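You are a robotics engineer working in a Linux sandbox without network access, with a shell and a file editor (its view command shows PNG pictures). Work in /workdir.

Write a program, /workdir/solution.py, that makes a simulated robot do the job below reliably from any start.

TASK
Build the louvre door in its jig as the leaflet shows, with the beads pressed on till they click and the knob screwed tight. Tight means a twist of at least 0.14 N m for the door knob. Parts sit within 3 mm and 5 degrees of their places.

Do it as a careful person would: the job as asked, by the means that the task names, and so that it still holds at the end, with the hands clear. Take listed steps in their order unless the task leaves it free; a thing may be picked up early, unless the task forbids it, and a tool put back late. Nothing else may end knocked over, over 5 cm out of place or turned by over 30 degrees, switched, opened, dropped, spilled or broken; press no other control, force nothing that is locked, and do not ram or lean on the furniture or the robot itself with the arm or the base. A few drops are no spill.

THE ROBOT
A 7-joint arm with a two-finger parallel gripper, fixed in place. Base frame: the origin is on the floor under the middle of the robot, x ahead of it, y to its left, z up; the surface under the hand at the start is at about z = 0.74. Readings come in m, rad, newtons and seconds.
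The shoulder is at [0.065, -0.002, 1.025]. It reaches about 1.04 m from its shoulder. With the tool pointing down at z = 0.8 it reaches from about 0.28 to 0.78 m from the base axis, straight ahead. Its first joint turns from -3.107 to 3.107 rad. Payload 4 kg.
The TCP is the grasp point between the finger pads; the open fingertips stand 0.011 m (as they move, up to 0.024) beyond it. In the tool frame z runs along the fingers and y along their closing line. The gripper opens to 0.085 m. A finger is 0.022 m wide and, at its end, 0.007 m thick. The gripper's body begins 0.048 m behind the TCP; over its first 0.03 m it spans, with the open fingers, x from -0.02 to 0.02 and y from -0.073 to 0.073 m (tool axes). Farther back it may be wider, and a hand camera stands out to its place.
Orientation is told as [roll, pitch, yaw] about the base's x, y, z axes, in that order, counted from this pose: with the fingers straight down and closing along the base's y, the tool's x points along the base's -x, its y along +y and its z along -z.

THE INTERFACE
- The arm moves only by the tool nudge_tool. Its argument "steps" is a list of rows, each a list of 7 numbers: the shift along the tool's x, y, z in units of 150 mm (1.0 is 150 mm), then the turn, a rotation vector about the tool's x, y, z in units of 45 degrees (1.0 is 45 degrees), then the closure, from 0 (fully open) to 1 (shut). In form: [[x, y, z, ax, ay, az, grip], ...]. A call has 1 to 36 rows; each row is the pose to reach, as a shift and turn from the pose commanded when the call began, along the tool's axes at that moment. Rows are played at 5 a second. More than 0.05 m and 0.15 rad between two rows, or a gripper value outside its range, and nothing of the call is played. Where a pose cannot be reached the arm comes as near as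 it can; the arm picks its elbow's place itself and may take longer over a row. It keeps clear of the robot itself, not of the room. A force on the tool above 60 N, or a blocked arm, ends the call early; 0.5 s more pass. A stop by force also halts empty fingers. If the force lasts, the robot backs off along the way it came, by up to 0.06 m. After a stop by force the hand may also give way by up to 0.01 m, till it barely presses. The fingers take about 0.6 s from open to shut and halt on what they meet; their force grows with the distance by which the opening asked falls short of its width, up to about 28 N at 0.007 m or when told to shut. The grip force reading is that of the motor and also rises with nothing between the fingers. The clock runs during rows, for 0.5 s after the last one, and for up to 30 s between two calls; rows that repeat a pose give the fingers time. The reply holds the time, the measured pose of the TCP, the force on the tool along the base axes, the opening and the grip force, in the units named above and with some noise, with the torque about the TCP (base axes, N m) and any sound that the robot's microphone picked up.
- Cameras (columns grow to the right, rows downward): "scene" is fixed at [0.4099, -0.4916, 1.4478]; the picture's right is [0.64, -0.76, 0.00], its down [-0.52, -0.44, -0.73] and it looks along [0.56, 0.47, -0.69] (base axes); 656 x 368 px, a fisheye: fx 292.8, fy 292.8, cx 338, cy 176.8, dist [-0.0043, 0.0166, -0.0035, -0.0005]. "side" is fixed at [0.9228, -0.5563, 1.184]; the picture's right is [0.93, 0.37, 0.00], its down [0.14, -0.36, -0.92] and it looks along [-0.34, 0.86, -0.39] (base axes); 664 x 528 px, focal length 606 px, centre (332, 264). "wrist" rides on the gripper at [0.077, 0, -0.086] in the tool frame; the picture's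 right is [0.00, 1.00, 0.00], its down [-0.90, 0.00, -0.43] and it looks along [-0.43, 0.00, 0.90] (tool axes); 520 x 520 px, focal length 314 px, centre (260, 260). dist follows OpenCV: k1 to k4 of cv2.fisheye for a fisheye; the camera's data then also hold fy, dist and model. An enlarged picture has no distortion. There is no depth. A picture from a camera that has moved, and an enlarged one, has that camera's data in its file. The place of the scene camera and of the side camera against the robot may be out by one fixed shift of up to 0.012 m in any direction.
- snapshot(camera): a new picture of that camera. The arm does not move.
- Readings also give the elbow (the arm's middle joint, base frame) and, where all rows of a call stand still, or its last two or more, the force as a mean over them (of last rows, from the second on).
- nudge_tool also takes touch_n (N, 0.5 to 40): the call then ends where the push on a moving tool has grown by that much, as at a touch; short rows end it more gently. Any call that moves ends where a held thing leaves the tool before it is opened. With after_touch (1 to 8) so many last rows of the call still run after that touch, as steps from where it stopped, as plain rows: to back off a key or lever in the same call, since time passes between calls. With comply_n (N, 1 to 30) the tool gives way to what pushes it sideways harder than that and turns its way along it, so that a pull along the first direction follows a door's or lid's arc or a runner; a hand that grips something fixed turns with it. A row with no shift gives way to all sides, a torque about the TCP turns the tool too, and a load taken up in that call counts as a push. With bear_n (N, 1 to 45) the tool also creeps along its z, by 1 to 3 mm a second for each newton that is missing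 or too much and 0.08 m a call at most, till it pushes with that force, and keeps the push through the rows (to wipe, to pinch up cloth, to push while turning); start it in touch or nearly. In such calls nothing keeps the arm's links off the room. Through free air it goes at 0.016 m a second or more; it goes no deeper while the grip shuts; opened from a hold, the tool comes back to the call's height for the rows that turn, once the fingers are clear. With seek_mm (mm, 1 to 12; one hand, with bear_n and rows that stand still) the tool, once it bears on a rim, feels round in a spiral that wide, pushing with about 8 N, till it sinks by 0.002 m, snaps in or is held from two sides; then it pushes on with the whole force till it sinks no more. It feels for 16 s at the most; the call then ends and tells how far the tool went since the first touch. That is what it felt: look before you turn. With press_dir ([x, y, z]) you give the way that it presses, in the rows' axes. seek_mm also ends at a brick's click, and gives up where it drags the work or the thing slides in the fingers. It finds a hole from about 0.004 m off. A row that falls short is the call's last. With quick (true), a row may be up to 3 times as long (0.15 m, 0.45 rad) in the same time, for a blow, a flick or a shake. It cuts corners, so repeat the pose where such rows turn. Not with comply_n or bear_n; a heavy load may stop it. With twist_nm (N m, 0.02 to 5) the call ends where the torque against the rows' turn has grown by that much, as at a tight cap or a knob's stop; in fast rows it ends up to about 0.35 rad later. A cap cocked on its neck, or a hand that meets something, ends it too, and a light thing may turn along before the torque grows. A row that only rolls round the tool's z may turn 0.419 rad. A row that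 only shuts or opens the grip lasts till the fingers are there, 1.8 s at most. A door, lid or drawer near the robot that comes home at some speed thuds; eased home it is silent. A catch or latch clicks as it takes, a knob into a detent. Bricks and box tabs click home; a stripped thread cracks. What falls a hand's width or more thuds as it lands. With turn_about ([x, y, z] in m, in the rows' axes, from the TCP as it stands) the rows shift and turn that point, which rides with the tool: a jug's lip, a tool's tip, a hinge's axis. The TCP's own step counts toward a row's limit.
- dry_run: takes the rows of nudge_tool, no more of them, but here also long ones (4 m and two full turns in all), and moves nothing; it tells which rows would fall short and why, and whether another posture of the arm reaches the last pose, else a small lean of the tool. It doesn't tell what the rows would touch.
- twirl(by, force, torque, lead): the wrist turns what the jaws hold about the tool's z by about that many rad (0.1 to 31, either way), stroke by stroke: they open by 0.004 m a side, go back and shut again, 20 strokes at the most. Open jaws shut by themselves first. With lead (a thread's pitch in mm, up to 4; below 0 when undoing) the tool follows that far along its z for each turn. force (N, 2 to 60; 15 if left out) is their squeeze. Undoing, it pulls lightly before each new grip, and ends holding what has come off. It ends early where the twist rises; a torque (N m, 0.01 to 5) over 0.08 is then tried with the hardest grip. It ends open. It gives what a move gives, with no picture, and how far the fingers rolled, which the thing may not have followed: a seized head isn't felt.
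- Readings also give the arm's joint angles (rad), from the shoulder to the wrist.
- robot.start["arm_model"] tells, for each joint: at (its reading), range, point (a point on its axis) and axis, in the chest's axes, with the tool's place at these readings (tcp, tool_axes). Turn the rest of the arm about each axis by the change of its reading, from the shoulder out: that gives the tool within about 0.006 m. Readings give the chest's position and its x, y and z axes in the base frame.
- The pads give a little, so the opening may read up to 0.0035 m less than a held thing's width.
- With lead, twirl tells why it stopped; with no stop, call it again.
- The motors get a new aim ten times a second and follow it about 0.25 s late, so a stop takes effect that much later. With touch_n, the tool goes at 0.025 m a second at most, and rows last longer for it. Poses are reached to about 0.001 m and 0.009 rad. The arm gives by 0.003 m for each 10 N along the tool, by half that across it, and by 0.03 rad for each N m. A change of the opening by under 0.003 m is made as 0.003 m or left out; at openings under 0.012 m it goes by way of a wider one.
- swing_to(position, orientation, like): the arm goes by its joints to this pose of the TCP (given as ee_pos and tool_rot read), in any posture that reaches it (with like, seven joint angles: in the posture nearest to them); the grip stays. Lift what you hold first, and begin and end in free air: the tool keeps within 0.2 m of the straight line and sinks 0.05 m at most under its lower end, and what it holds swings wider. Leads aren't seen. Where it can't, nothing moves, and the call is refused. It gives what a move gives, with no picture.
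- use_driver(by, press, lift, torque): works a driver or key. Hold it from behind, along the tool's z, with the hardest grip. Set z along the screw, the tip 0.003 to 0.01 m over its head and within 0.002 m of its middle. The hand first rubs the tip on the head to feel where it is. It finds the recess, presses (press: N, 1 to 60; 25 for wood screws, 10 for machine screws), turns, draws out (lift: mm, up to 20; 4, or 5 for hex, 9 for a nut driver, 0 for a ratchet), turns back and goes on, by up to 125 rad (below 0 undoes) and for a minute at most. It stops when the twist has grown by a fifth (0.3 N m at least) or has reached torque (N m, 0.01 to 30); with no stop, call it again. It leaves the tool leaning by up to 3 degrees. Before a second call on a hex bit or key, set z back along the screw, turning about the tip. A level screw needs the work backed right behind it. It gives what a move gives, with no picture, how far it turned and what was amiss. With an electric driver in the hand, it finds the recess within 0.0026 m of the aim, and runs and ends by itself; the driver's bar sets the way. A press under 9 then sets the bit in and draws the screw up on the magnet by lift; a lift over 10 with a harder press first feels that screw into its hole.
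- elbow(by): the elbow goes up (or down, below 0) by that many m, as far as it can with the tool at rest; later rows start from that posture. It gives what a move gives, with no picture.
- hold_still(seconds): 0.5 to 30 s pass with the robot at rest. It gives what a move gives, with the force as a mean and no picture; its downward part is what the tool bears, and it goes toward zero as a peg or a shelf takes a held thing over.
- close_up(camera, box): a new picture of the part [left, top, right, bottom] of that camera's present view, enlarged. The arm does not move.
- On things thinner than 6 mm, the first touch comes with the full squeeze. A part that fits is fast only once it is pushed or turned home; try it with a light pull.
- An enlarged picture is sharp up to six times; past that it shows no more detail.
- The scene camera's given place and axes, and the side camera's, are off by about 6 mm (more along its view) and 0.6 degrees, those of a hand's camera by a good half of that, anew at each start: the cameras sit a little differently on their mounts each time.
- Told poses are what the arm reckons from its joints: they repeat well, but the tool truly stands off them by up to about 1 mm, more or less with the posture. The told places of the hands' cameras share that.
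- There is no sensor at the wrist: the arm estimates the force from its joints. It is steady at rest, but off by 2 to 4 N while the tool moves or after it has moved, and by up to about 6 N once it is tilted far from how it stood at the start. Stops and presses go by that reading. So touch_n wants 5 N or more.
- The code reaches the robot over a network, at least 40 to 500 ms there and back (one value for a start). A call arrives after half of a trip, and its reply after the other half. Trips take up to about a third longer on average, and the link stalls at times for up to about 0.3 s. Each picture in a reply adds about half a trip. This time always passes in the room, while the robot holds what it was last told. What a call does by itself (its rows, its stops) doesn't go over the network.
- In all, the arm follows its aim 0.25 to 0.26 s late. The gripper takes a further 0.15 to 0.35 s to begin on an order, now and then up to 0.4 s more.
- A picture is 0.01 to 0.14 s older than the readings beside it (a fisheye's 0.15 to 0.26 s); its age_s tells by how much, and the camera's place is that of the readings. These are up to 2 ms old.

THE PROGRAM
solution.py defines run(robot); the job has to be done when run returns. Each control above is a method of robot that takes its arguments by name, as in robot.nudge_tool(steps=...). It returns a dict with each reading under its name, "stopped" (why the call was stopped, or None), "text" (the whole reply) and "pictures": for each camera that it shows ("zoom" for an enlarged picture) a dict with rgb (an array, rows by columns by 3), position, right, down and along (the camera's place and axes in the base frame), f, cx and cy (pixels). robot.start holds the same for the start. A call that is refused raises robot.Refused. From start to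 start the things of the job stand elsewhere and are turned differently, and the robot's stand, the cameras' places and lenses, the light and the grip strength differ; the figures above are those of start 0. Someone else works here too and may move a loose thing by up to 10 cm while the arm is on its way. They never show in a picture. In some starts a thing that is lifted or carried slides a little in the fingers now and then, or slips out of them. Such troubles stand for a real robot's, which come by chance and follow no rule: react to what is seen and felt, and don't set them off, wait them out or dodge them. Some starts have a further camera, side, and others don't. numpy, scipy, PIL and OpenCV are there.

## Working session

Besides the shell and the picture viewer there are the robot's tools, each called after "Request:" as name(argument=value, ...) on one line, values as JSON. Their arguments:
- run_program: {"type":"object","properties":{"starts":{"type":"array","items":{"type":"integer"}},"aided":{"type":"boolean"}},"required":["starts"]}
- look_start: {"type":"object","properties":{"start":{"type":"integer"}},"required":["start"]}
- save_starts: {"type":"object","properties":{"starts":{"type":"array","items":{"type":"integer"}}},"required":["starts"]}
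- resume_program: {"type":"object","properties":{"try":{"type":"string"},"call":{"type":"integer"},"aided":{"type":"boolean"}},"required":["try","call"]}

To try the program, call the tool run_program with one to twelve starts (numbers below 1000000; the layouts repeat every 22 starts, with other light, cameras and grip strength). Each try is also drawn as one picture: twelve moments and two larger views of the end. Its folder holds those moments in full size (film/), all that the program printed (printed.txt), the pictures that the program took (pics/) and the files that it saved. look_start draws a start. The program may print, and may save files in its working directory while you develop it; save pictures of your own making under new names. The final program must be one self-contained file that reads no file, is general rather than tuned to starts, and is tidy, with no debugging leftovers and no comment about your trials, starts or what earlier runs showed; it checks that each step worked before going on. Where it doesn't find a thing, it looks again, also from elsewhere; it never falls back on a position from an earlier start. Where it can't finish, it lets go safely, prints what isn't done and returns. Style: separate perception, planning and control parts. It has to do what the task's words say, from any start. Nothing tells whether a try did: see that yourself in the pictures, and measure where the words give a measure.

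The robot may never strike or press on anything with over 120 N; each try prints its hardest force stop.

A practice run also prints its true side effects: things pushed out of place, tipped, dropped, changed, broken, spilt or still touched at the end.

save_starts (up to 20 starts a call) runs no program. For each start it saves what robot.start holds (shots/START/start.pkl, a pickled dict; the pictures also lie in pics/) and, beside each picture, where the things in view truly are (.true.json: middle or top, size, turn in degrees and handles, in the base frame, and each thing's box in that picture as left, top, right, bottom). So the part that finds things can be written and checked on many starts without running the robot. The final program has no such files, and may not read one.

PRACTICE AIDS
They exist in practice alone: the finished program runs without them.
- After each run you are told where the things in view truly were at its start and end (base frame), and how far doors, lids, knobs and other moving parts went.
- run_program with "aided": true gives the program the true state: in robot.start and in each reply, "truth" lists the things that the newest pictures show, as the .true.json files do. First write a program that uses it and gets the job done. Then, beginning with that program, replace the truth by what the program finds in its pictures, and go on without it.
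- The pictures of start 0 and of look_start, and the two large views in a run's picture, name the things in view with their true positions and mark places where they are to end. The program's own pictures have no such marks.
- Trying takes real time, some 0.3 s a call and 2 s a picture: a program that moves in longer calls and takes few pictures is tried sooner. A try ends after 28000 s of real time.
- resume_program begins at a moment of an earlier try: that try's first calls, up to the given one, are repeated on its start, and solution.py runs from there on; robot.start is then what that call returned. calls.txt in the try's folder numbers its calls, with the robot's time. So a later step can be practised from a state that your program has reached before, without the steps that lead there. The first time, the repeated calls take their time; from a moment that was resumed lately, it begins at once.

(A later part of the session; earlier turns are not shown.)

```bash
cd /workdir; cat > dev/ev.sh <<'EOF'
#!/bin/bash
# events of a run, from the first trouble of each step on
for d in "$@"; do echo "#### $d"; awk '/^==/{h=$0; on=0} /PROVOKED|^!!/{if(!on){print h; on=1}} on && /PROVOKED|^!!|HUNT|TAKE|LEAVE|DRAG/{print}' runs/$d/trace.txt | sed -e 's/ v\[\([0-9]*\),[0-9, ]*\]/ v\1/; s/\.0,/,/g; s/\.0)/)/; s/  */ /g; s/\[ /[/g; s/has slipped out of the fingers/SLIP/' | awk '!(/^!!/ && $0==p){print} {p=$0}' | cut -c1-130; done
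EOF
chmod +x dev/ev.sh; dev/ev.sh 029_start100 029_start101 029_start103
```

```text
#### 029_start100
== 0 first stile
 PROVOKED plain stile at [-259. 36. 58.]
!! first stile: the plain stile SLIP
 HUNT0 plain stile v22 m=1.60 sc=0.36 at=[-311.5 9.6 2.8] up=[-0. 0.01 1. ] yaw=86
 TAKE plain stile at=[-311.5 9.6 2.8] up=[-0. 0.01 1. ] yaw=86 (-20, 14, 12, 0, 0, 0, 0) w=44.0
== 5 peg 2
 PROVOKED peg at [-228. 105. 39.]
!! peg 2: the peg SLIP
 HUNT1 peg v54 m=1.49 sc=0.54 at=[-338.4 108.4 -8. ] up=[1. -0. -0.] yaw=-180
 TAKE peg at=[-338.4 108.4 -8. ] up=[1. -0. -0.] yaw=-180 (0, 0.7, 14, 0, -45, 0, 0) w=8.0
!! peg 2: the peg does not go home
 HUNT2 peg v66 m=1.50 sc=0.55 at=[-131.1 75.3 34. ] up=[1. -0. 0.] yaw=175
 TAKE peg at=[-131.1 75.3 34. ] up=[1. -0. 0.] yaw=175 (0, 0.7, 14, 180, 45, 0, 0) w=8.0
== 6 peg 3
 PROVOKED peg at [-95. 95. 44.]
!! peg 3: the peg SLIP
 HUNT3 peg v80 m=1.49 sc=0.54 at=[-203.7 133. -0.4] up=[0.89 0. -0.45] yaw=170
 TAKE peg at=[-203.7 133. -0.4] up=[0.89 0. -0.45] yaw=170 (-7.5, 0.7, 14, 0, -45, 0, 0) w=8.0
!! peg 3: the peg does not go home
 HUNT4 peg v92 m=0.89 sc=0.21 at=[119.5 37.4 1.7] up=[1. 0. 0.] yaw=90
 HUNT5 peg v96 m=0.71 sc=0.02 at=[26.7 -108. 18.8] up=[1. 0. -0.01] yaw=0
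 HUNT6 peg v100 m=0.78 sc=0.05 at=[103.9 -108.5 19.4] up=[1. 0. -0.] yaw=-0
 HUNT7 peg v113 m=0.79 sc=0.31 at=[-387.2 110.9 -8.7] up=[0.58 -0. 0.81] yaw=-119
 HUNT8 peg v117 m=0.65 sc=0.20 at=[-3.9 69.6 20.6] up=[0.88 0. 0.48] yaw=2
 HUNT9 peg v121 m=0.76 sc=0.29 at=[-386.9 111.2 -8.4] up=[0.61 0. 0.79] yaw=-120
!! peg 3: the peg is not to be seen
 HUNT10 peg v129 m=0.94 sc=0.29 at=[150. -85.4 11.3] up=[0.17 -0. 0.98] yaw=-145
 HUNT11 peg v133 m=0.71 sc=0.03 at=[37.3 -108. 18.1] up=[1. -0. -0.01] yaw=0
 HUNT12 peg v137 m=0.72 sc=0.02 at=[46.4 -108.5 21.1] up=[1. 0. -0.] yaw=-0
 HUNT13 peg v151 m=0.55 sc=0.23 at=[624. -174.2 -12.6] up=[1. 0. -0.01] yaw=-90
 HUNT14 peg v155 m=0.50 sc=0.19 at=[624.1 -172.4 -13.7] up=[1. 0. -0.02] yaw=-90
 HUNT15 peg v159 m=0.58 sc=0.31 at=[-270.4 -219. -13.8] up=[1. 0. -0.] yaw=180
!! peg 3: the peg is not to be seen
 HUNT16 peg v167 m=0.94 sc=0.28 at=[147.9 -85.2 11.2] up=[0.12 -0. 0.99] yaw=-104
 HUNT17 peg v171 m=0.73 sc=0.03 at=[4.6 -107.9 19.4] up=[1. 0. -0.] yaw=0
 HUNT18 peg v175 m=0.72 sc=0.03 at=[41.1 -108.2 19.4] up=[1. 0. -0.] yaw=0
 HUNT19 peg v189 m=0.28 sc=0.19 at=[620.7 -160.3 27.9] up=[0.11 0. -0.99] yaw=-44
 HUNT20 peg v193 m=0.59 sc=0.26 at=[623.5 -9.7 -12.7] up=[1. -0. 0.] yaw=-90
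 HUNT21 peg v197 m=0.41 sc=0.14 at=[624.1 -191.3 -13.6] up=[1. 0. -0.] yaw=-90
!! peg 3: the peg is not to be seen
 TAKE peg at=[-428.3 137.8 15. ] up=[-0. 0. 1.] yaw=11 (0, 30, 14, 0, -10, 0, 0) w=8.0
 LEAVE at=[-251. 80. 9.] up=[0. 0. 1.] yaw=10
 HUNT22 peg v207 m=1.45 sc=0.54 at=[-250.9 80.1 8.2] up=[0. -0. -1.] yaw=120
 TAKE peg at=[-250.9 80.1 8.2] up=[0. -0. -1.] yaw=120 (0, 30, 14, 0, 0, 0, 0) w=8.0
 LEAVE at=[-251. 80. 9.] up=[0. 0. 1.] yaw=10
 HUNT23 peg v217 m=1.50 sc=0.55 at=[-251.1 80.1 8.6] up=[0. -0. -1.] yaw=-76
 TAKE peg at=[-251.1 80.1 8.6] up=[0. -0. -1.] yaw=-76 (0, 30, 14, 180, 0, 0, 0) w=8.0
 LEAVE at=[-251. 80. 9.] up=[0. 0. 1.] yaw=10
 HUNT24 peg v227 m=1.49 sc=0.53 at=[-251. 80.2 8.7] up=[0. 0. 1.] yaw=-107
 TAKE peg at=[-251. 80.2 8.7] up=[0. 0. 1.] yaw=-107 (0, 30, 14, 0, 0, 0, 0) w=8.0
 LEAVE at=[-251. 80. 9.] up=[0. 0. 1.] yaw=10
 HUNT25 peg v237 m=1.50 sc=0.56 at=[-251.1 80.6 8.6] up=[0. -0. 1.] yaw=76
 TAKE peg at=[-251.1 80.6 8.6] up=[0. -0. 1.] yaw=76 (0, 30, 14, 180, 0, 0, 0) w=8.0
 LEAVE at=[-251. 80. 9.] up=[0. 0. 1.] yaw=10
 HUNT26 peg v247 m=1.48 sc=0.56 at=[-251.2 80.1 8.7] up=[0. -0. 1.] yaw=-14
!! peg 3: no way to take the peg
 HUNT27 peg v255 m=1.49 sc=0.54 at=[-251. 80.1 8.7] up=[0. 0. 1.] yaw=-16
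 TAKE peg at=[-251. 80.1 8.7] up=[0. 0. 1.] yaw=-16 (0, 30, 14, 315, 0, 0, 0) w=8.0
 LEAVE at=[-251. 80. 9.] up=[0. 0. 1.] yaw=10
 HUNT28 peg v265 m=1.51 sc=0.55 at=[-250.9 80. 8.6] up=[0.01 -0. 1. ] yaw=-46
 TAKE peg at=[-250.9 80. 8.6] up=[0.01 -0. 1. ] yaw=-46 (0, 30, 14, 0, 0, 0, 0) w=8.0
 LEAVE at=[-251. 80. 9.] up=[0. 0. 1.] yaw=10
 HUNT29 peg v275 m=1.52 sc=0.57 at=[-250.7 80. 9. ] up=[0.01 -0. 1. ] yaw=-83
 TAKE peg at=[-250.7 80. 9. ] up=[0.01 -0. 1. ] yaw=-83 (0, 30, 14, 0, 0, 0, 0) w=8.0
 LEAVE at=[-251. 80. 9.] up=[0. 0. 1.] yaw=10
 HUNT30 peg v285 m=1.48 sc=0.53 at=[-250.4 79.3 8.7] up=[0. 0. 1.] yaw=-39
 TAKE peg at=[-250.4 79.3 8.7] up=[0. 0. 1.] yaw=-39 (0, 30, 14, 0, 0, 0, 0) w=8.0
 LEAVE at=[-251. 80. 9.] up=[0. 0. 1.] yaw=10
 HUNT31 peg v295 m=1.46 sc=0.55 at=[-250.7 80.1 8.6] up=[0. -0. 1.] yaw=84
 TAKE peg at=[-250.7 80.1 8.6] up=[0. -0. 1.] yaw=84 (0, 30, 14, 180, 0, 0, 0) w=8.0
 LEAVE at=[-251. 80. 9.] up=[0. 0. 1.] yaw=10
 HUNT32 peg v305 m=1.46 sc=0.54 at=[-250.4 79.6 8.6] up=[0. 0. -1.] yaw=-112
!! peg 3: no way to take the peg
 HUNT33 peg v313 m=1.47 sc=0.55 at=[-250.5 79.6 8.5] up=[0. -0. 1.] yaw=-40
 TAKE peg at=[-250.5 79.6 8.5] up=[0. -0. 1.] yaw=-40 (0, 30, 14, 0, 0, 0, 0) w=8.0
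 LEAVE at=[-251. 80. 9.] up=[0. 0. 1.] yaw=10
 HUNT34 peg v323 m=1.49 sc=0.55 at=[-251. 80.1 8.5] up=[0.01 -0. 1. ] yaw=72
 TAKE peg at=[-251. 80.1 8.5] up=[0.01 -0. 1. ] yaw=72 (0, 30, 14, 180, 0, 0, 0) w=8.0
 LEAVE at=[-251. 80. 9.] up=[0. 0. 1.] yaw=10
 HUNT35 peg v333 m=1.50 sc=0.55 at=[-250.8 80.3 8.5] up=[0. 0. 1.] yaw=-66
 TAKE peg at=[-250.8 80.3 8.5] up=[0. 0. 1.] yaw=-66 (0, 30, 14, 0, 0, 0, 0) w=8.0
 LEAVE at=[-251. 80. 9.] up=[0. 0. 1.] yaw=10
 HUNT36 peg v343 m=1.47 sc=0.53 at=[-251.2 81. 8.4] up=[0. -0. 1.] yaw=31
 TAKE peg at=[-251.2 81. 8.4] up=[0. -0. 1.] yaw=31 (0, 30, 14, 225, 0, 0, 0) w=8.0
 LEAVE at=[-492.1 -32.6 9.1] up=[0. 0. 1.] yaw=10
 HUNT37 peg v353 m=1.48 sc=0.55 at=[-491.8 -33. 8.7] up=[0. -0. 1.] yaw=6
 TAKE peg at=[-491.8 -33. 8.7] up=[0. -0. 1.] yaw=6 (0, 30, 14, 315, 0, 0, 0) w=8.0
 LEAVE at=[-436.6 4.9 9.1] up=[0. 0. 1.] yaw=10
 HUNT38 peg v363 m=1.46 sc=0.53 at=[-436.6 4.7 8.7] up=[0.01 0. 1. ] yaw=-60
!! peg 3: no way to take the peg
 HUNT39 peg v371 m=1.44 sc=0.53 at=[-436.6 4.8 8.7] up=[0. 0. 1.] yaw=-31
 TAKE peg at=[-436.6 4.8 8.7] up=[0. 0. 1.] yaw=-31 (0, 30, 14, 0, 0, 0, 0) w=8.0
 LEAVE at=[-251. 80. 9.] up=[0. 0. 1.] yaw=10
 HUNT40 peg v381 m=1.49 sc=0.54 at=[-251.3 81.1 8.9] up=[0.01 -0. 1. ] yaw=-85
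 TAKE peg at=[-251.3 81.1 8.9] up=[0.01 -0. 1. ] yaw=-85 (0, 30, 14, 0, 0, 0, 0) w=8.0
 LEAVE at=[-251. 80. 9.] up=[0. 0. 1.] yaw=10
 HUNT41 peg v391 m=1.48 sc=0.53 at=[-250.5 79.9 8.7] up=[0.01 -0. 1. ] yaw=87
 TAKE peg at=[-250.5 79.9 8.7] up=[0.01 -0. 1. ] yaw=87 (0, 30, 14, 180, 0, 0, 0) w=8.0
 LEAVE at=[-251. 80. 9.] up=[0. 0. 1.] yaw=10
 HUNT42 peg v401 m=1.50 sc=0.55 at=[-251.1 80.8 8.7] up=[0. -0. 1.] yaw=-121
 TAKE peg at=[-251.1 80.8 8.7] up=[0. -0. 1.] yaw=-121 (0, 30, 14, 45, 0, 0, 0) w=8.0
 LEAVE at=[-251. 80. 9.] up=[0. 0. 1.] yaw=10
 HUNT43 peg v411 m=1.48 sc=0.54 at=[-250.5 79.9 8.5] up=[0. 0. 1.] yaw=4
 TAKE peg at=[-250.5 79.9 8.5] up=[0. 0. 1.] yaw=4 (0, 30, 14, 315, 0, 0, 0) w=8.0
 LEAVE at=[-251. 80. 9.] up=[0. 0. 1.] yaw=10
 HUNT44 peg v421 m=1.48 sc=0.57 at=[-250.8 80.1 8.8] up=[0. -0. 1.] yaw=-156
!! peg 3: no way to take the peg
!! GAVE UP peg 3
== 7 peg 4
!! peg 4: no peg is to be found
!! GAVE UP peg 4
== 11 slat 4
!! slat 4: the slat SLIP
 HUNT45 slat v522 m=1.30 sc=0.33 at=[177.7 -13.6 24.9] up=[0. -0. 1.] yaw=89
 TAKE slat at=[177.7 -13.6 24.9] up=[0. -0. 1.] yaw=89 (0, 21, 9, 0, 0, 0, 0) w=6.0
== 14 slat 7
 PROVOKED slat at [85. -13. 55.]
!! slat 7: the slat SLIP
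 HUNT46 slat v540 m=1.38 sc=0.46 at=[125.7 -3.3 33.6] up=[0. -1. -0.07] yaw=94
 TAKE slat at=[125.7 -3.3 33.6] up=[0. -1. -0.07] yaw=94 (0, 0.7, 14, 0, 0, 0, 0) w=30.0
!! slat 7: the fingers have missed the slat
 HUNT47 slat v549 m=1.33 sc=0.47 at=[134.5 -2. 33.3] up=[0. -1. 0.06] yaw=94
 TAKE slat at=[134.5 -2. 33.3] up=[0. -1. 0.06] yaw=94 (0, 2.1, 14, 0, 0, 0, 0) w=30.0
!! slat 7: the fingers have missed the slat
 HUNT48 slat v558 m=1.39 sc=0.46 at=[121.4 -2.6 33.1] up=[0. -1. 0.01] yaw=93
 TAKE slat at=[121.4 -2.6 33.1] up=[0. -1. 0.01] yaw=93 (0, 0.7, 14, 0, 0, 0, 0) w=30.0
== 21 clearing off
!! The door is built.
#### 029_start101
== 1 second stile
 PROVOKED plain stile at [-0. 88. 23.]
!! second stile: the plain stile SLIP
 HUNT0 plain stile v27 m=1.52 sc=0.25 at=[-11.3 88.1 20.1] up=[-0.03 -0. 1. ] yaw=0
 TAKE plain stile at=[-11.3 88.1 20.1] up=[-0.03 -0. 1. ] yaw=0 (0, 14, 20, 0, 0, 0, 0) w=44.0
== 7 peg 4
 PROVOKED peg at [-161. 181. 44.]
!! peg 4: the peg SLIP
 HUNT1 peg v63 m=1.48 sc=0.53 at=[-235.7 179.5 -8.4] up=[1. -0. -0.] yaw=-173
 TAKE peg at=[-235.7 179.5 -8.4] up=[1. -0. -0.] yaw=-173 (0, 1.4, 14, 180, 45, 0, 0) w=8.0
== 9 slat 2
 PROVOKED slat at [147. 0. 48.]
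!! slat 2: the slat SLIP
 HUNT2 slat v79 m=1.25 sc=0.33 at=[206.5 -20.4 -2.1] up=[0. -0.81 -0.59] yaw=-90
 HUNT3 slat v83 m=1.27 sc=0.35 at=[206.5 -20.4 -2.4] up=[-0. -0.81 -0.59] yaw=-90
 DRAG slat [202. -0. 31.] -> [214. 119. 31.]
 HUNT4 slat v91 m=1.17 sc=0.32 at=[209.7 3.2 -9.5] up=[-0. 1. -0.07] yaw=-90
 HUNT5 slat v95 m=1.24 sc=0.33 at=[209.8 3.1 -9.4] up=[-0. 1. -0.03] yaw=-90
 HUNT6 slat v99 m=1.24 sc=0.34 at=[209.4 3.4 -9.5] up=[-0. 1. -0.08] yaw=-90
 DRAG slat [210. -42. 18.] -> [211. -12. 18.]
 HUNT7 slat v107 m=1.24 sc=0.30 at=[210.2 23.4 -9.3] up=[0. 1. 0.06] yaw=90
 HUNT8 slat v111 m=0.90 sc=0.12 at=[127.7 -4.5 -4.9] up=[0.01 0.82 0.57] yaw=-90
 HUNT9 slat v115 m=0.81 sc=0.15 at=[268.2 76.9 -1.1] up=[0.01 0.68 0.74] yaw=-2
!! slat 2: no way to take the slat
 HUNT10 slat v123 m=1.20 sc=0.29 at=[210.2 23.4 -9.2] up=[-0. -1. 0.07] yaw=-90
 HUNT11 slat v127 m=1.16 sc=0.28 at=[210.2 23.3 -9.2] up=[0. -1. 0.05] yaw=-90
 HUNT12 slat v131 m=1.21 sc=0.26 at=[210.1 23.2 -9.4] up=[-0. -1. 0.07] yaw=-90
!! slat 2: no way to take the slat
 HUNT13 slat v139 m=1.22 sc=0.29 at=[210.4 23.4 -9.3] up=[0. -1. 0.04] yaw=-90
 HUNT14 slat v143 m=1.00 sc=0.22 at=[209. 23.7 -7.3] up=[0.01 0.95 -0.31] yaw=-91
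 HUNT15 slat v147 m=0.84 sc=0.07 at=[179.9 63. -3.7] up=[0. -0.94 -0.35] yaw=90
!! slat 2: no way to take the slat
 HUNT16 slat v155 m=1.16 sc=0.30 at=[210.5 23.2 -9. ] up=[-0. 1. -0.01] yaw=-90
 HUNT17 slat v159 m=0.84 sc=0.14 at=[280.8 76.1 -0.9] up=[0.01 0.68 0.74] yaw=-2
 HUNT18 slat v163 m=0.71 sc=0.04 at=[327.3 74.8 -8.6] up=[-0.02 0.93 -0.36] yaw=0
!! slat 2: no way to take the slat
 TAKE slat at=[292.9 -94. 18.3] up=[0. 0. 1.] yaw=90 (0, 21, 7, 0, 0, 0, 0) w=6.0
== 10 slat 3
!! slat 3: the slat SLIP
 HUNT19 slat v175 m=1.38 sc=0.41 at=[319. -94.9 17.3] up=[0. -0. 1.] yaw=90
 TAKE slat at=[319. -94.9 17.3] up=[0. -0. 1.] yaw=90 (0, 21, 7, 0, 0, 0, 0) w=6.0
== 16 slat 9
!! slat 9: no way to take the slat
 HUNT23 slat v217 m=1.17 sc=0.32 at=[210.5 23.2 -9.3] up=[0. 1. -0.] yaw=-90
 HUNT24 slat v221 m=0.69 sc=0.15 at=[237.8 77.9 -2.1] up=[0.01 0.68 0.73] yaw=-2
 HUNT25 slat v225 m=0.76 sc=0.03 at=[57.9 0.4 12.2] up=[-0. -0.03 -1. ] yaw=90
!! slat 9: no way to take the slat
 HUNT26 slat v233 m=1.11 sc=0.29 at=[210.6 23.1 -9. ] up=[-0. 1. -0.01] yaw=-90
 HUNT27 slat v237 m=0.81 sc=0.13 at=[278.2 76.1 -0.9] up=[-0.01 0.68 -0.74] yaw=178
 HUNT28 slat v241 m=0.90 sc=0.08 at=[393.5 71.4 -1. ] up=[-0.01 -0.65 -0.76] yaw=-2
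!! slat 9: no way to take the slat
 HUNT29 slat v249 m=1.18 sc=0.30 at=[210.6 23.2 -8.8] up=[-0. 1. -0.04] yaw=-91
 HUNT30 slat v253 m=1.19 sc=0.28 at=[210.6 23.3 -9.3] up=[-0. -1. -0.04] yaw=90
 HUNT31 slat v257 m=0.89 sc=0.06 at=[388.9 72. -0.8] up=[-0.01 0.69 0.73] yaw=-2
!! slat 9: no way to take the slat
 HUNT32 slat v265 m=1.19 sc=0.30 at=[210.6 23.3 -9.1] up=[-0. 1. -0.03] yaw=-91
 HUNT33 slat v269 m=1.19 sc=0.29 at=[210.4 23.1 -8.7] up=[0. 1. -0.07] yaw=-90
 HUNT34 slat v273 m=0.69 sc=0.00 at=[56.7 1. 10.8] up=[-0.01 -0.13 -0.99] yaw=90
!! slat 9: no way to take the slat
 HUNT35 slat v281 m=1.19 sc=0.30 at=[210.4 23.2 -8.8] up=[-0. 1. -0.06] yaw=-90
 HUNT36 slat v285 m=0.99 sc=0.22 at=[129.8 -5.7 -2.3] up=[0. 0.92 0.39] yaw=-90
 HUNT37 slat v289 m=0.58 sc=0.09 at=[60.6 -1.1 17.8] up=[-0. 0.91 -0.4 ] yaw=90
!! slat 9: no way to take the slat
 HUNT38 slat v297 m=1.18 sc=0.30 at=[210.7 23.2 -9.4] up=[0. 1. 0.02] yaw=90
 HUNT39 slat v301 m=0.61 sc=0.20 at=[32.5 0.5 19.6] up=[-0.01 0.93 0.37] yaw=90
 HUNT40 slat v305 m=0.74 sc=0.26 at=[334.4 8.3 -16.9] up=[0.01 -0. 1. ] yaw=-180
!! slat 9: no way to take the slat
 HUNT41 slat v313 m=1.12 sc=0.30 at=[210.8 23.1 -9.1] up=[-0. 1. 0.] yaw=-90
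 HUNT42 slat v317 m=0.72 sc=0.02 at=[57.3 0.6 12.2] up=[-0.01 -0.07 -1. ] yaw=90
 HUNT43 slat v321 m=0.84 sc=0.15 at=[277.6 76.2 -1.6] up=[0.01 0.68 0.73] yaw=-2
!! slat 9: no way to take the slat
 HUNT44 slat v329 m=1.17 sc=0.28 at=[210.6 23.3 -9.3] up=[-0. 1. -0.] yaw=-91
 HUNT45 slat v333 m=1.20 sc=0.27 at=[210.4 23.3 -9.1] up=[-0. 1. -0.09] yaw=-90
 HUNT46 slat v337 m=0.76 sc=0.14 at=[364.4 45.7 6.5] up=[-0.08 -0.91 0.41] yaw=179
!! slat 9: no way to take the slat
!! GAVE UP slat 9
== 17 far bead
 PROVOKED bead at [0. 102. 62.]
!! far bead: the bead SLIP
 HUNT47 bead v349 m=1.33 sc=0.38 at=[58.2 181.1 -1.9] up=[-0. -0.58 0.81] yaw=-179
 TAKE bead at=[58.2 181.1 -1.9] up=[-0. -0.58 0.81] yaw=-179 (28, 3, 16, 180, 0, -8, 0) w=24.2
 LEAVE at=[344.8 20.7 10.9] up=[0. -0.58 0.81] yaw=-180
 HUNT48 bead v358 m=1.16 sc=0.42 at=[344.7 21.7 5.7] up=[-0. 0.44 0.9 ] yaw=-180
 HUNT49 bead v362 m=1.22 sc=0.41 at=[344.7 21.9 5.9] up=[-0. 0.44 0.9 ] yaw=-180
 HUNT50 bead v366 m=1.19 sc=0.42 at=[344.8 21.9 5.2] up=[-0. 0.44 0.9 ] yaw=-180
 TAKE bead at=[344.7 21.9 5.9] up=[-0. 0.44 0.9 ] yaw=-180 (28, 3, 16, 180, 0, 8, 0) w=25.1
 LEAVE at=[344.8 20.7 11.5] up=[0. 0.44 0.9 ] yaw=-180
 HUNT51 bead v375 m=1.22 sc=0.45 at=[346.8 21.2 3.1] up=[-0. -0.03 -1. ] yaw=-180
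 HUNT52 bead v379 m=1.23 sc=0.41 at=[346.6 21.8 5.9] up=[-0. 0.44 0.9 ] yaw=-180
 HUNT53 bead v383 m=1.20 sc=0.44 at=[346.7 21.6 5.3] up=[-0. 0.45 0.89] yaw=-180
 TAKE bead at=[346.6 21.8 5.9] up=[-0. 0.44 0.9 ] yaw=-180 (28, 3, 16, 180, 0, 8, 0) w=25.1
 LEAVE at=[344.8 20.7 11.5] up=[0. 0.44 0.9 ] yaw=-180
 HUNT54 bead v392 m=1.25 sc=0.44 at=[347.7 21.2 3.4] up=[-0. 0.01 1. ] yaw=-180
 TAKE bead at=[347.7 21.2 3.4] up=[-0. 0.01 1. ] yaw=-180 (-28, 1.5, 16, 180, 0, 0, 0) w=24.0
== 19 knob
!! knob: no place to look from
!! GAVE UP knob
== 20 tightening the knob
!! END KeyError('knob')
#### 029_start103
== 0 first stile
 PROVOKED knob stile at [-32. -68. 24.]
!! first stile: the knob stile SLIP
 HUNT0 knob stile v24 m=1.34 sc=0.30 at=[-86.8 -42.3 23. ] up=[-0.03 -0.03 1. ] yaw=39
 TAKE knob stile at=[-86.8 -42.3 23. ] up=[-0.03 -0.03 1. ] yaw=39 (0, 14, 20, 0, 0, 0, 0) w=44.0
== 2 left rail
 PROVOKED rail at [-355. -20. 35.]
!! left rail: the rail SLIP
 HUNT1 rail v41 m=1.59 sc=0.39 at=[-456.4 -95.4 3.1] up=[-0. 0.01 1. ] yaw=147
 TAKE rail at=[-456.4 -95.4 3.1] up=[-0. 0.01 1. ] yaw=147 (0, 14, 20, 0, 0, 0, 0) w=42.0
== 6 peg 3
 PROVOKED peg at [-41. 73. 43.]
!! peg 3: the peg SLIP
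 HUNT2 peg v67 m=0.90 sc=0.33 at=[-120.7 109.3 13. ] up=[0.97 -0. 0.24] yaw=175
 HUNT3 peg v71 m=0.62 sc=0.23 at=[20.8 -68.9 23.5] up=[0.94 -0. 0.33] yaw=-4
 HUNT4 peg v75 m=0.65 sc=0.29 at=[-0.9 -71. 22.8] up=[0.9 0. 0.44] yaw=176
 HUNT5 peg v91 m=1.04 sc=0.33 at=[-142.4 115.8 13.9] up=[1. -0. -0.04] yaw=177
 HUNT6 peg v95 m=0.33 sc=0.10 at=[-375.7 -219. -14.6] up=[1. 0. -0.01] yaw=180
 HUNT7 peg v99 m=0.38 sc=0.14 at=[624.3 -160.5 -13.6] up=[1. -0. 0.03] yaw=-90
 TAKE peg at=[-142.4 115.8 13.9] up=[1. -0. -0.04] yaw=177 (7.5, 0.7, 14, 0, 0, 0, 0) w=42.0
 LEAVE at=[-260.7 204.5 -7.8] up=[1. 0. 0.] yaw=-170
 HUNT8 peg v109 m=1.34 sc=0.45 at=[-260.7 205.3 -8.8] up=[1. 0. -0.] yaw=9
 TAKE peg at=[-260.7 205.3 -8.8] up=[1. 0. -0.] yaw=9 (0, 2.1, 14, 180, 45, 0, 0) w=8.0
== 8 slat 1
!! slat 1: the slat SLIP
 HUNT9 slat v126 m=0.89 sc=0.22 at=[210. -32.7 -10.1] up=[-0.02 0.99 -0.11] yaw=-90
 HUNT10 slat v130 m=1.08 sc=0.23 at=[355. -94. 36.1] up=[-0. 0.81 -0.59] yaw=90
 HUNT11 slat v134 m=1.06 sc=0.23 at=[382.4 -94.9 28.1] up=[0. 0.96 0.29] yaw=-90
 TAKE slat at=[355. -94. 36.1] up=[-0. 0.81 -0.59] yaw=90 (0, 21, 9, 0, 0, 8, 0) w=6.0
!! slat 1: the slat is no longer where it was
 HUNT12 slat v143 m=0.00 
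 HUNT13 slat v147 m=0.60 sc=0.10 at=[288.9 -220.5 -24.7] up=[0. 0.5 0.87] yaw=-180
 HUNT14 slat v151 m=0.91 sc=0.22 at=[210. -32.9 -9.9] up=[0.01 0.99 0.11] yaw=90
 HUNT15 slat v167 m=0.51 sc=0.17 at=[80.9 -206.4 -24.5] up=[0. -0.42 0.91] yaw=-180
 HUNT16 slat v171 m=0.60 sc=0.07 at=[-624.5 -136.3 -25.4] up=[0. -0.41 0.91] yaw=-90
 HUNT17 slat v175 m=0.00 
!! slat 1: the slat is not to be seen
 HUNT18 slat v183 m=0.91 sc=0.23 at=[209.8 -32.8 -9.6] up=[-0.02 0.99 -0.15] yaw=-91
 HUNT19 slat v187 m=0.97 sc=0.16 at=[449. -95. 18.5] up=[-0. -0.02 1. ] yaw=90
 HUNT20 slat v191 m=1.00 sc=0.15 at=[449.3 -94.9 17.6] up=[-0. -0.02 1. ] yaw=90
 DRAG slat [454. -95. 57.] -> [483. -103. 57.]
 HUNT21 slat v199 m=0.60 sc=0.06 at=[416.5 -219. -25.6] up=[-0. 0.38 -0.93] yaw=-0
 HUNT22 slat v203 m=0.60 sc=0.06 at=[481.8 -218.9 -25.8] up=[-0. 0.36 -0.93] yaw=-0
 HUNT23 slat v207 m=0.54 sc=0.05 at=[535. -217.7 -26.2] up=[-0. -0.27 0.96] yaw=0
 HUNT24 slat v223 m=0.58 sc=0.08 at=[-623. 21.8 -26.1] up=[0. 0.29 0.96] yaw=90
 HUNT25 slat v227 m=0.47 sc=0.06 at=[102.1 -220.8 -24.5] up=[-0.01 0.51 -0.86] yaw=-0
 HUNT26 slat v231 m=0.61 sc=0.08 at=[-623.5 71.9 -26.1] up=[-0. -0.33 0.94] yaw=-90
!! slat 1: the slat is not to be seen
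 HUNT27 slat v239 m=0.70 sc=0.18 at=[625.6 -133.5 -22.8] up=[0. -0.51 0.86] yaw=90
 HUNT28 slat v243 m=0.69 sc=0.19 at=[625.7 -50. -22.9] up=[0. -0.53 0.85] yaw=90
 HUNT29 slat v247 m=0.67 sc=0.17 at=[626.3 -68.9 -21.4] up=[0. -0.59 0.8 ] yaw=90
 HUNT30 slat v261 m=0.64 sc=0.12 at=[-625.2 -32.2 -24.8] up=[-0. 0.47 0.88] yaw=90
 HUNT31 slat v265 m=0.69 sc=0.19 at=[-624.6 19.4 -24.7] up=[0.01 -0.43 0.9 ] yaw=-90
 HUNT32 slat v269 m=0.53 sc=0.06 at=[-625.5 -38.8 -25. ] up=[0. 0.49 0.87] yaw=90
!! slat 1: the slat is not to be seen
 TAKE slat at=[268.3 -97.6 18.2] up=[0. 0. 1.] yaw=90 (0, 21, 7, 0, 0, 0, 0) w=6.0
== 16 slat 9
!! slat 9: the slat is not to be seen
 HUNT39 slat v341 m=0.63 sc=0.12 at=[625.5 -139.5 -23.5] up=[-0. 0.5 0.86] yaw=-90
 HUNT40 slat v345 m=0.71 sc=0.21 at=[626.4 -112.9 -22.2] up=[-0. 0.58 0.81] yaw=-90
 HUNT41 slat v349 m=0.56 sc=0.06 at=[368.3 -219.6 -25.7] up=[0. 0.43 0.9 ] yaw=180
 HUNT42 slat v365 m=0.60 sc=0.08 at=[-623.5 26. -26. ] up=[-0. -0.32 0.95] yaw=-90
 HUNT43 slat v369 m=0.61 sc=0.07 at=[-624.7 58.9 -25.2] up=[-0. 0.42 0.91] yaw=90
 HUNT44 slat v373 m=0.60 sc=0.08 at=[-624.7 -74.6 -25.3] up=[0. 0.41 0.91] yaw=90
!! slat 9: the slat is not to be seen
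 HUNT45 slat v381 m=0.58 sc=0.04 at=[416.8 -218.5 -26. ] up=[0. -0.33 -0.94] yaw=180
 HUNT46 slat v385 m=0.68 sc=0.18 at=[626.2 -114.8 -23. ] up=[-0. 0.54 -0.84] yaw=90
 HUNT47 slat v389 m=0.75 sc=0.24 at=[625.6 -121.8 -22.8] up=[-0. 0.51 0.86] yaw=-90
 HUNT48 slat v405 m=0.66 sc=0.16 at=[-623.2 53.5 -25.2] up=[0. 0.31 0.95] yaw=90
 HUNT49 slat v409 m=0.59 sc=0.08 at=[-624.3 -121.9 -25. ] up=[-0. 0.38 -0.92] yaw=-90
 HUNT50 slat v413 m=0.60 sc=0.08 at=[-625.1 -3.8 -25. ] up=[-0. -0.46 0.89] yaw=-90
!! slat 9: the slat is not to be seen
 HUNT51 slat v421 m=0.62 sc=0.10 at=[462.4 -219.9 -24.7] up=[0. 0.45 0.89] yaw=180
 HUNT52 slat v425 m=0.72 sc=0.20 at=[625.6 -40.9 -22.7] up=[-0. 0.52 -0.86] yaw=90
 HUNT53 slat v429 m=0.71 sc=0.18 at=[624. -108.8 -23.4] up=[-0. -0.39 0.92] yaw=90
 HUNT54 slat v445 m=0.60 sc=0.13 at=[-627.3 -27.7 -23.2] up=[0.02 -0.64 0.77] yaw=-90
 HUNT55 slat v449 m=0.65 sc=0.12 at=[-624.6 93.3 -24.9] up=[-0. 0.43 0.9 ] yaw=90
 HUNT56 slat v453 m=0.53 sc=0.04 at=[176.4 -224.5 -25.1] up=[-0.01 0.52 -0.86] yaw=0
!! slat 9: the slat is not to be seen
 HUNT57 slat v461 m=0.58 sc=0.08 at=[625.8 -114.6 -23.4] up=[0. 0.51 0.86] yaw=-90
 HUNT58 slat v465 m=0.75 sc=0.23 at=[625.8 -138.8 -23.3] up=[0. 0.53 0.85] yaw=-90
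 HUNT59 slat v469 m=0.59 sc=0.07 at=[378.1 -219.1 -25.8] up=[-0. 0.39 -0.92] yaw=0
 HUNT60 slat v485 m=0.64 sc=0.15 at=[228. -221.8 -23.4] up=[0. 0.61 0.79] yaw=-180
 HUNT61 slat v489 m=0.68 sc=0.19 at=[-623. 27.1 -25.4] up=[0.01 -0.3 0.95] yaw=-90
 HUNT62 slat v493 m=0.65 sc=0.12 at=[-627.3 74.7 -23.2] up=[-0. 0.63 0.78] yaw=90
!! slat 9: the slat is not to be seen
 HUNT63 slat v501 m=0.57 sc=0.05 at=[418.6 -221.6 -24.1] up=[0. 0.59 0.81] yaw=180
 HUNT64 slat v505 m=0.65 sc=0.14 at=[626.2 -126.6 -22.8] up=[-0. -0.55 0.83] yaw=90
 HUNT65 slat v509 m=0.60 sc=0.05 at=[359.5 -219. -25.7] up=[0. 0.38 0.93] yaw=-180
 HUNT66 slat v525 m=0.60 sc=0.08 at=[-623.7 -81.2 -25.8] up=[-0. -0.35 0.94] yaw=-90
 HUNT67 slat v529 m=0.69 sc=0.17 at=[-625.4 -110.6 -23.3] up=[0.01 -0.5 0.86] yaw=-90
 HUNT68 slat v533 m=0.62 sc=0.10 at=[-625.8 -111.8 -23.9] up=[0. 0.53 0.85] yaw=90
!! slat 9: the slat is not to be seen
 HUNT69 slat v541 m=0.59 sc=0.05 at=[417.2 -220.8 -24.2] up=[-0. -0.51 0.86] yaw=-0
 HUNT70 slat v545 m=0.70 sc=0.19 at=[624. -106.1 -24. ] up=[-0. -0.39 0.92] yaw=90
 HUNT71 slat v549 m=0.70 sc=0.19 at=[625.7 -83. -22.7] up=[-0. -0.53 0.85] yaw=90
 HUNT72 slat v565 m=0.61 sc=0.12 at=[179.9 -220.7 -24.1] up=[0. 0.52 0.86] yaw=180
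 HUNT73 slat v569 m=0.57 sc=0.06 at=[279.9 -219. -25.1] up=[0. 0.38 0.92] yaw=-180
 HUNT74 slat v573 m=0.57 sc=0.06 at=[155. -219.6 -25.2] up=[-0. -0.44 0.9 ] yaw=-0
!! slat 9: the slat is not to be seen
 HUNT75 slat v581 m=0.57 sc=0.06 at=[508.4 -220.8 -24.6] up=[-0. -0.51 0.86] yaw=0
 HUNT76 slat v585 m=0.70 sc=0.19 at=[626.1 -127.5 -22.5] up=[-0. 0.55 0.83] yaw=-90
 HUNT77 slat v589 m=0.60 sc=0.05 at=[464.4 -219. -25.8] up=[0. 0.37 0.93] yaw=-180
 HUNT78 slat v605 m=0.63 sc=0.11 at=[152.8 -219.9 -24.9] up=[0.01 0.44 0.9 ] yaw=180
 HUNT79 slat v609 m=0.61 sc=0.13 at=[230.2 -220. -24.3] up=[0. 0.47 0.88] yaw=180
 HUNT80 slat v613 m=0.58 sc=0.08 at=[-623.7 -14.1 -26.1] up=[0. 0.34 0.94] yaw=90
!! slat 9: the slat is not to be seen
 HUNT81 slat v621 m=0.60 sc=0.06 at=[367.2 -219.4 -25.2] up=[0. 0.41 0.91] yaw=-180
 HUNT82 slat v625 m=0.67 sc=0.16 at=[626.1 -117.4 -22.6] up=[-0. 0.54 0.84] yaw=-90
 HUNT83 slat v629 m=0.59 sc=0.05 at=[416.8 -220.2 -24.9] up=[0. 0.48 0.88] yaw=180
 HUNT84 slat v645 m=0.64 sc=0.10 at=[-625.6 -5.9 -24.6] up=[0. 0.5 0.87] yaw=90
 HUNT85 slat v649 m=0.67 sc=0.14 at=[-625.7 -52.6 -24.3] up=[0. 0.51 0.86] yaw=90
 HUNT86 slat v653 m=0.59 sc=0.08 at=[-624.4 -24.6 -25.5] up=[0. -0.39 -0.92] yaw=90
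!! slat 9: the slat is not to be seen
!! GAVE UP slat 9
== 19 knob
 PROVOKED knob at [-76. 176. 18.]
!! knob: the knob SLIP
 HUNT87 knob v677 m=0.93 sc=0.43 at=[-77. 175.8 8.9] up=[0.53 -0. 0.85] yaw=18
 HUNT88 knob v681 m=0.91 sc=0.49 at=[-76.2 176.1 13. ] up=[0.13 -0. -0.99] yaw=109
 HUNT89 knob v685 m=0.86 sc=0.27 at=[-76.4 175.9 4.5] up=[0.13 0. 0.99] yaw=79
 HUNT90 knob v701 m=0.91 sc=0.32 at=[-76.6 174.9 5.6] up=[0.32 0. 0.95] yaw=78
 HUNT91 knob v705 m=0.93 sc=0.30 at=[-76.6 175.2 5.7] up=[0.28 0. 0.96] yaw=77
 HUNT92 knob v709 m=0.89 sc=0.46 at=[-76.1 175.9 13. ] up=[0.16 0. -0.99] yaw=78
!! knob: the knob is not to be seen
 HUNT93 knob v717 m=0.91 sc=0.30 at=[-76.3 174.5 6.3] up=[0.35 -0. 0.94] yaw=90
 HUNT94 knob v721 m=0.88 sc=0.29 at=[-76.2 175.5 5. ] up=[0.21 -0. 0.98] yaw=92
 HUNT95 knob v725 m=0.86 sc=0.37 at=[-77. 175.7 7.6] up=[0.49 -0. 0.87] yaw=30
 HUNT96 knob v741 m=0.95 sc=0.32 at=[-76.5 174.9 5.6] up=[0.32 -0. 0.95] yaw=79
 HUNT97 knob v745 m=0.90 sc=0.31 at=[-76.5 175.2 5.5] up=[0.27 0. 0.96] yaw=77
 HUNT98 knob v749 m=0.90 sc=0.41 at=[-76.9 175.7 7.7] up=[0.5 0. 0.87] yaw=26
!! knob: the knob is not to be seen
 HUNT99 knob v757 m=0.91 sc=0.34 at=[-76.7 175.1 5.5] up=[0.29 -0. 0.96] yaw=81
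 HUNT100 knob v761 m=0.94 sc=0.32 at=[-76.5 175.5 4.9] up=[0.21 -0. 0.98] yaw=72
 HUNT101 knob v765 m=0.83 sc=0.45 at=[-76.2 175.9 12.7] up=[0.15 -0. -0.99] yaw=78
 HUNT102 knob v781 m=1.06 sc=0.28 at=[-76.1 176.4 4.9] up=[0.09 -0. 1. ] yaw=-112
 HUNT103 knob v785 m=0.92 sc=0.32 at=[-76.4 175.3 5.3] up=[0.25 -0. 0.97] yaw=84
 HUNT104 knob v789 m=0.88 sc=0.28 at=[-75.9 176. 4.8] up=[0.12 0. 0.99] yaw=109
 TAKE knob at=[-76.1 176.4 4.9] up=[0.09 -0. 1. ] yaw=-112 (0, 10, 20, 315, 0, 0, 0) w=31.8
== 21 clearing off
!! The door is built.
```

```bash
cd /workdir; ls; wc -l dev/src/*.py; ls runs | tail -5
```

```text
dev
pics
runs
shots
solution.py
start0
tmp
   179 dev/src/00_head.py
    94 dev/src/10_kit.py
   236 dev/src/20_perception.py
   195 dev/src/22_fit.py
    62 dev/src/24_scene.py
   196 dev/src/26_stray.py
   135 dev/src/30_planning.py
   174 dev/src/32_grips.py
   143 dev/src/40_control.py
   176 dev/src/50_lookout.py
   159 dev/src/52_handler.py
   271 dev/src/54_builder.py
  2020 total
029_start107
029_start108
029_start109
029_start110
029_start111
```

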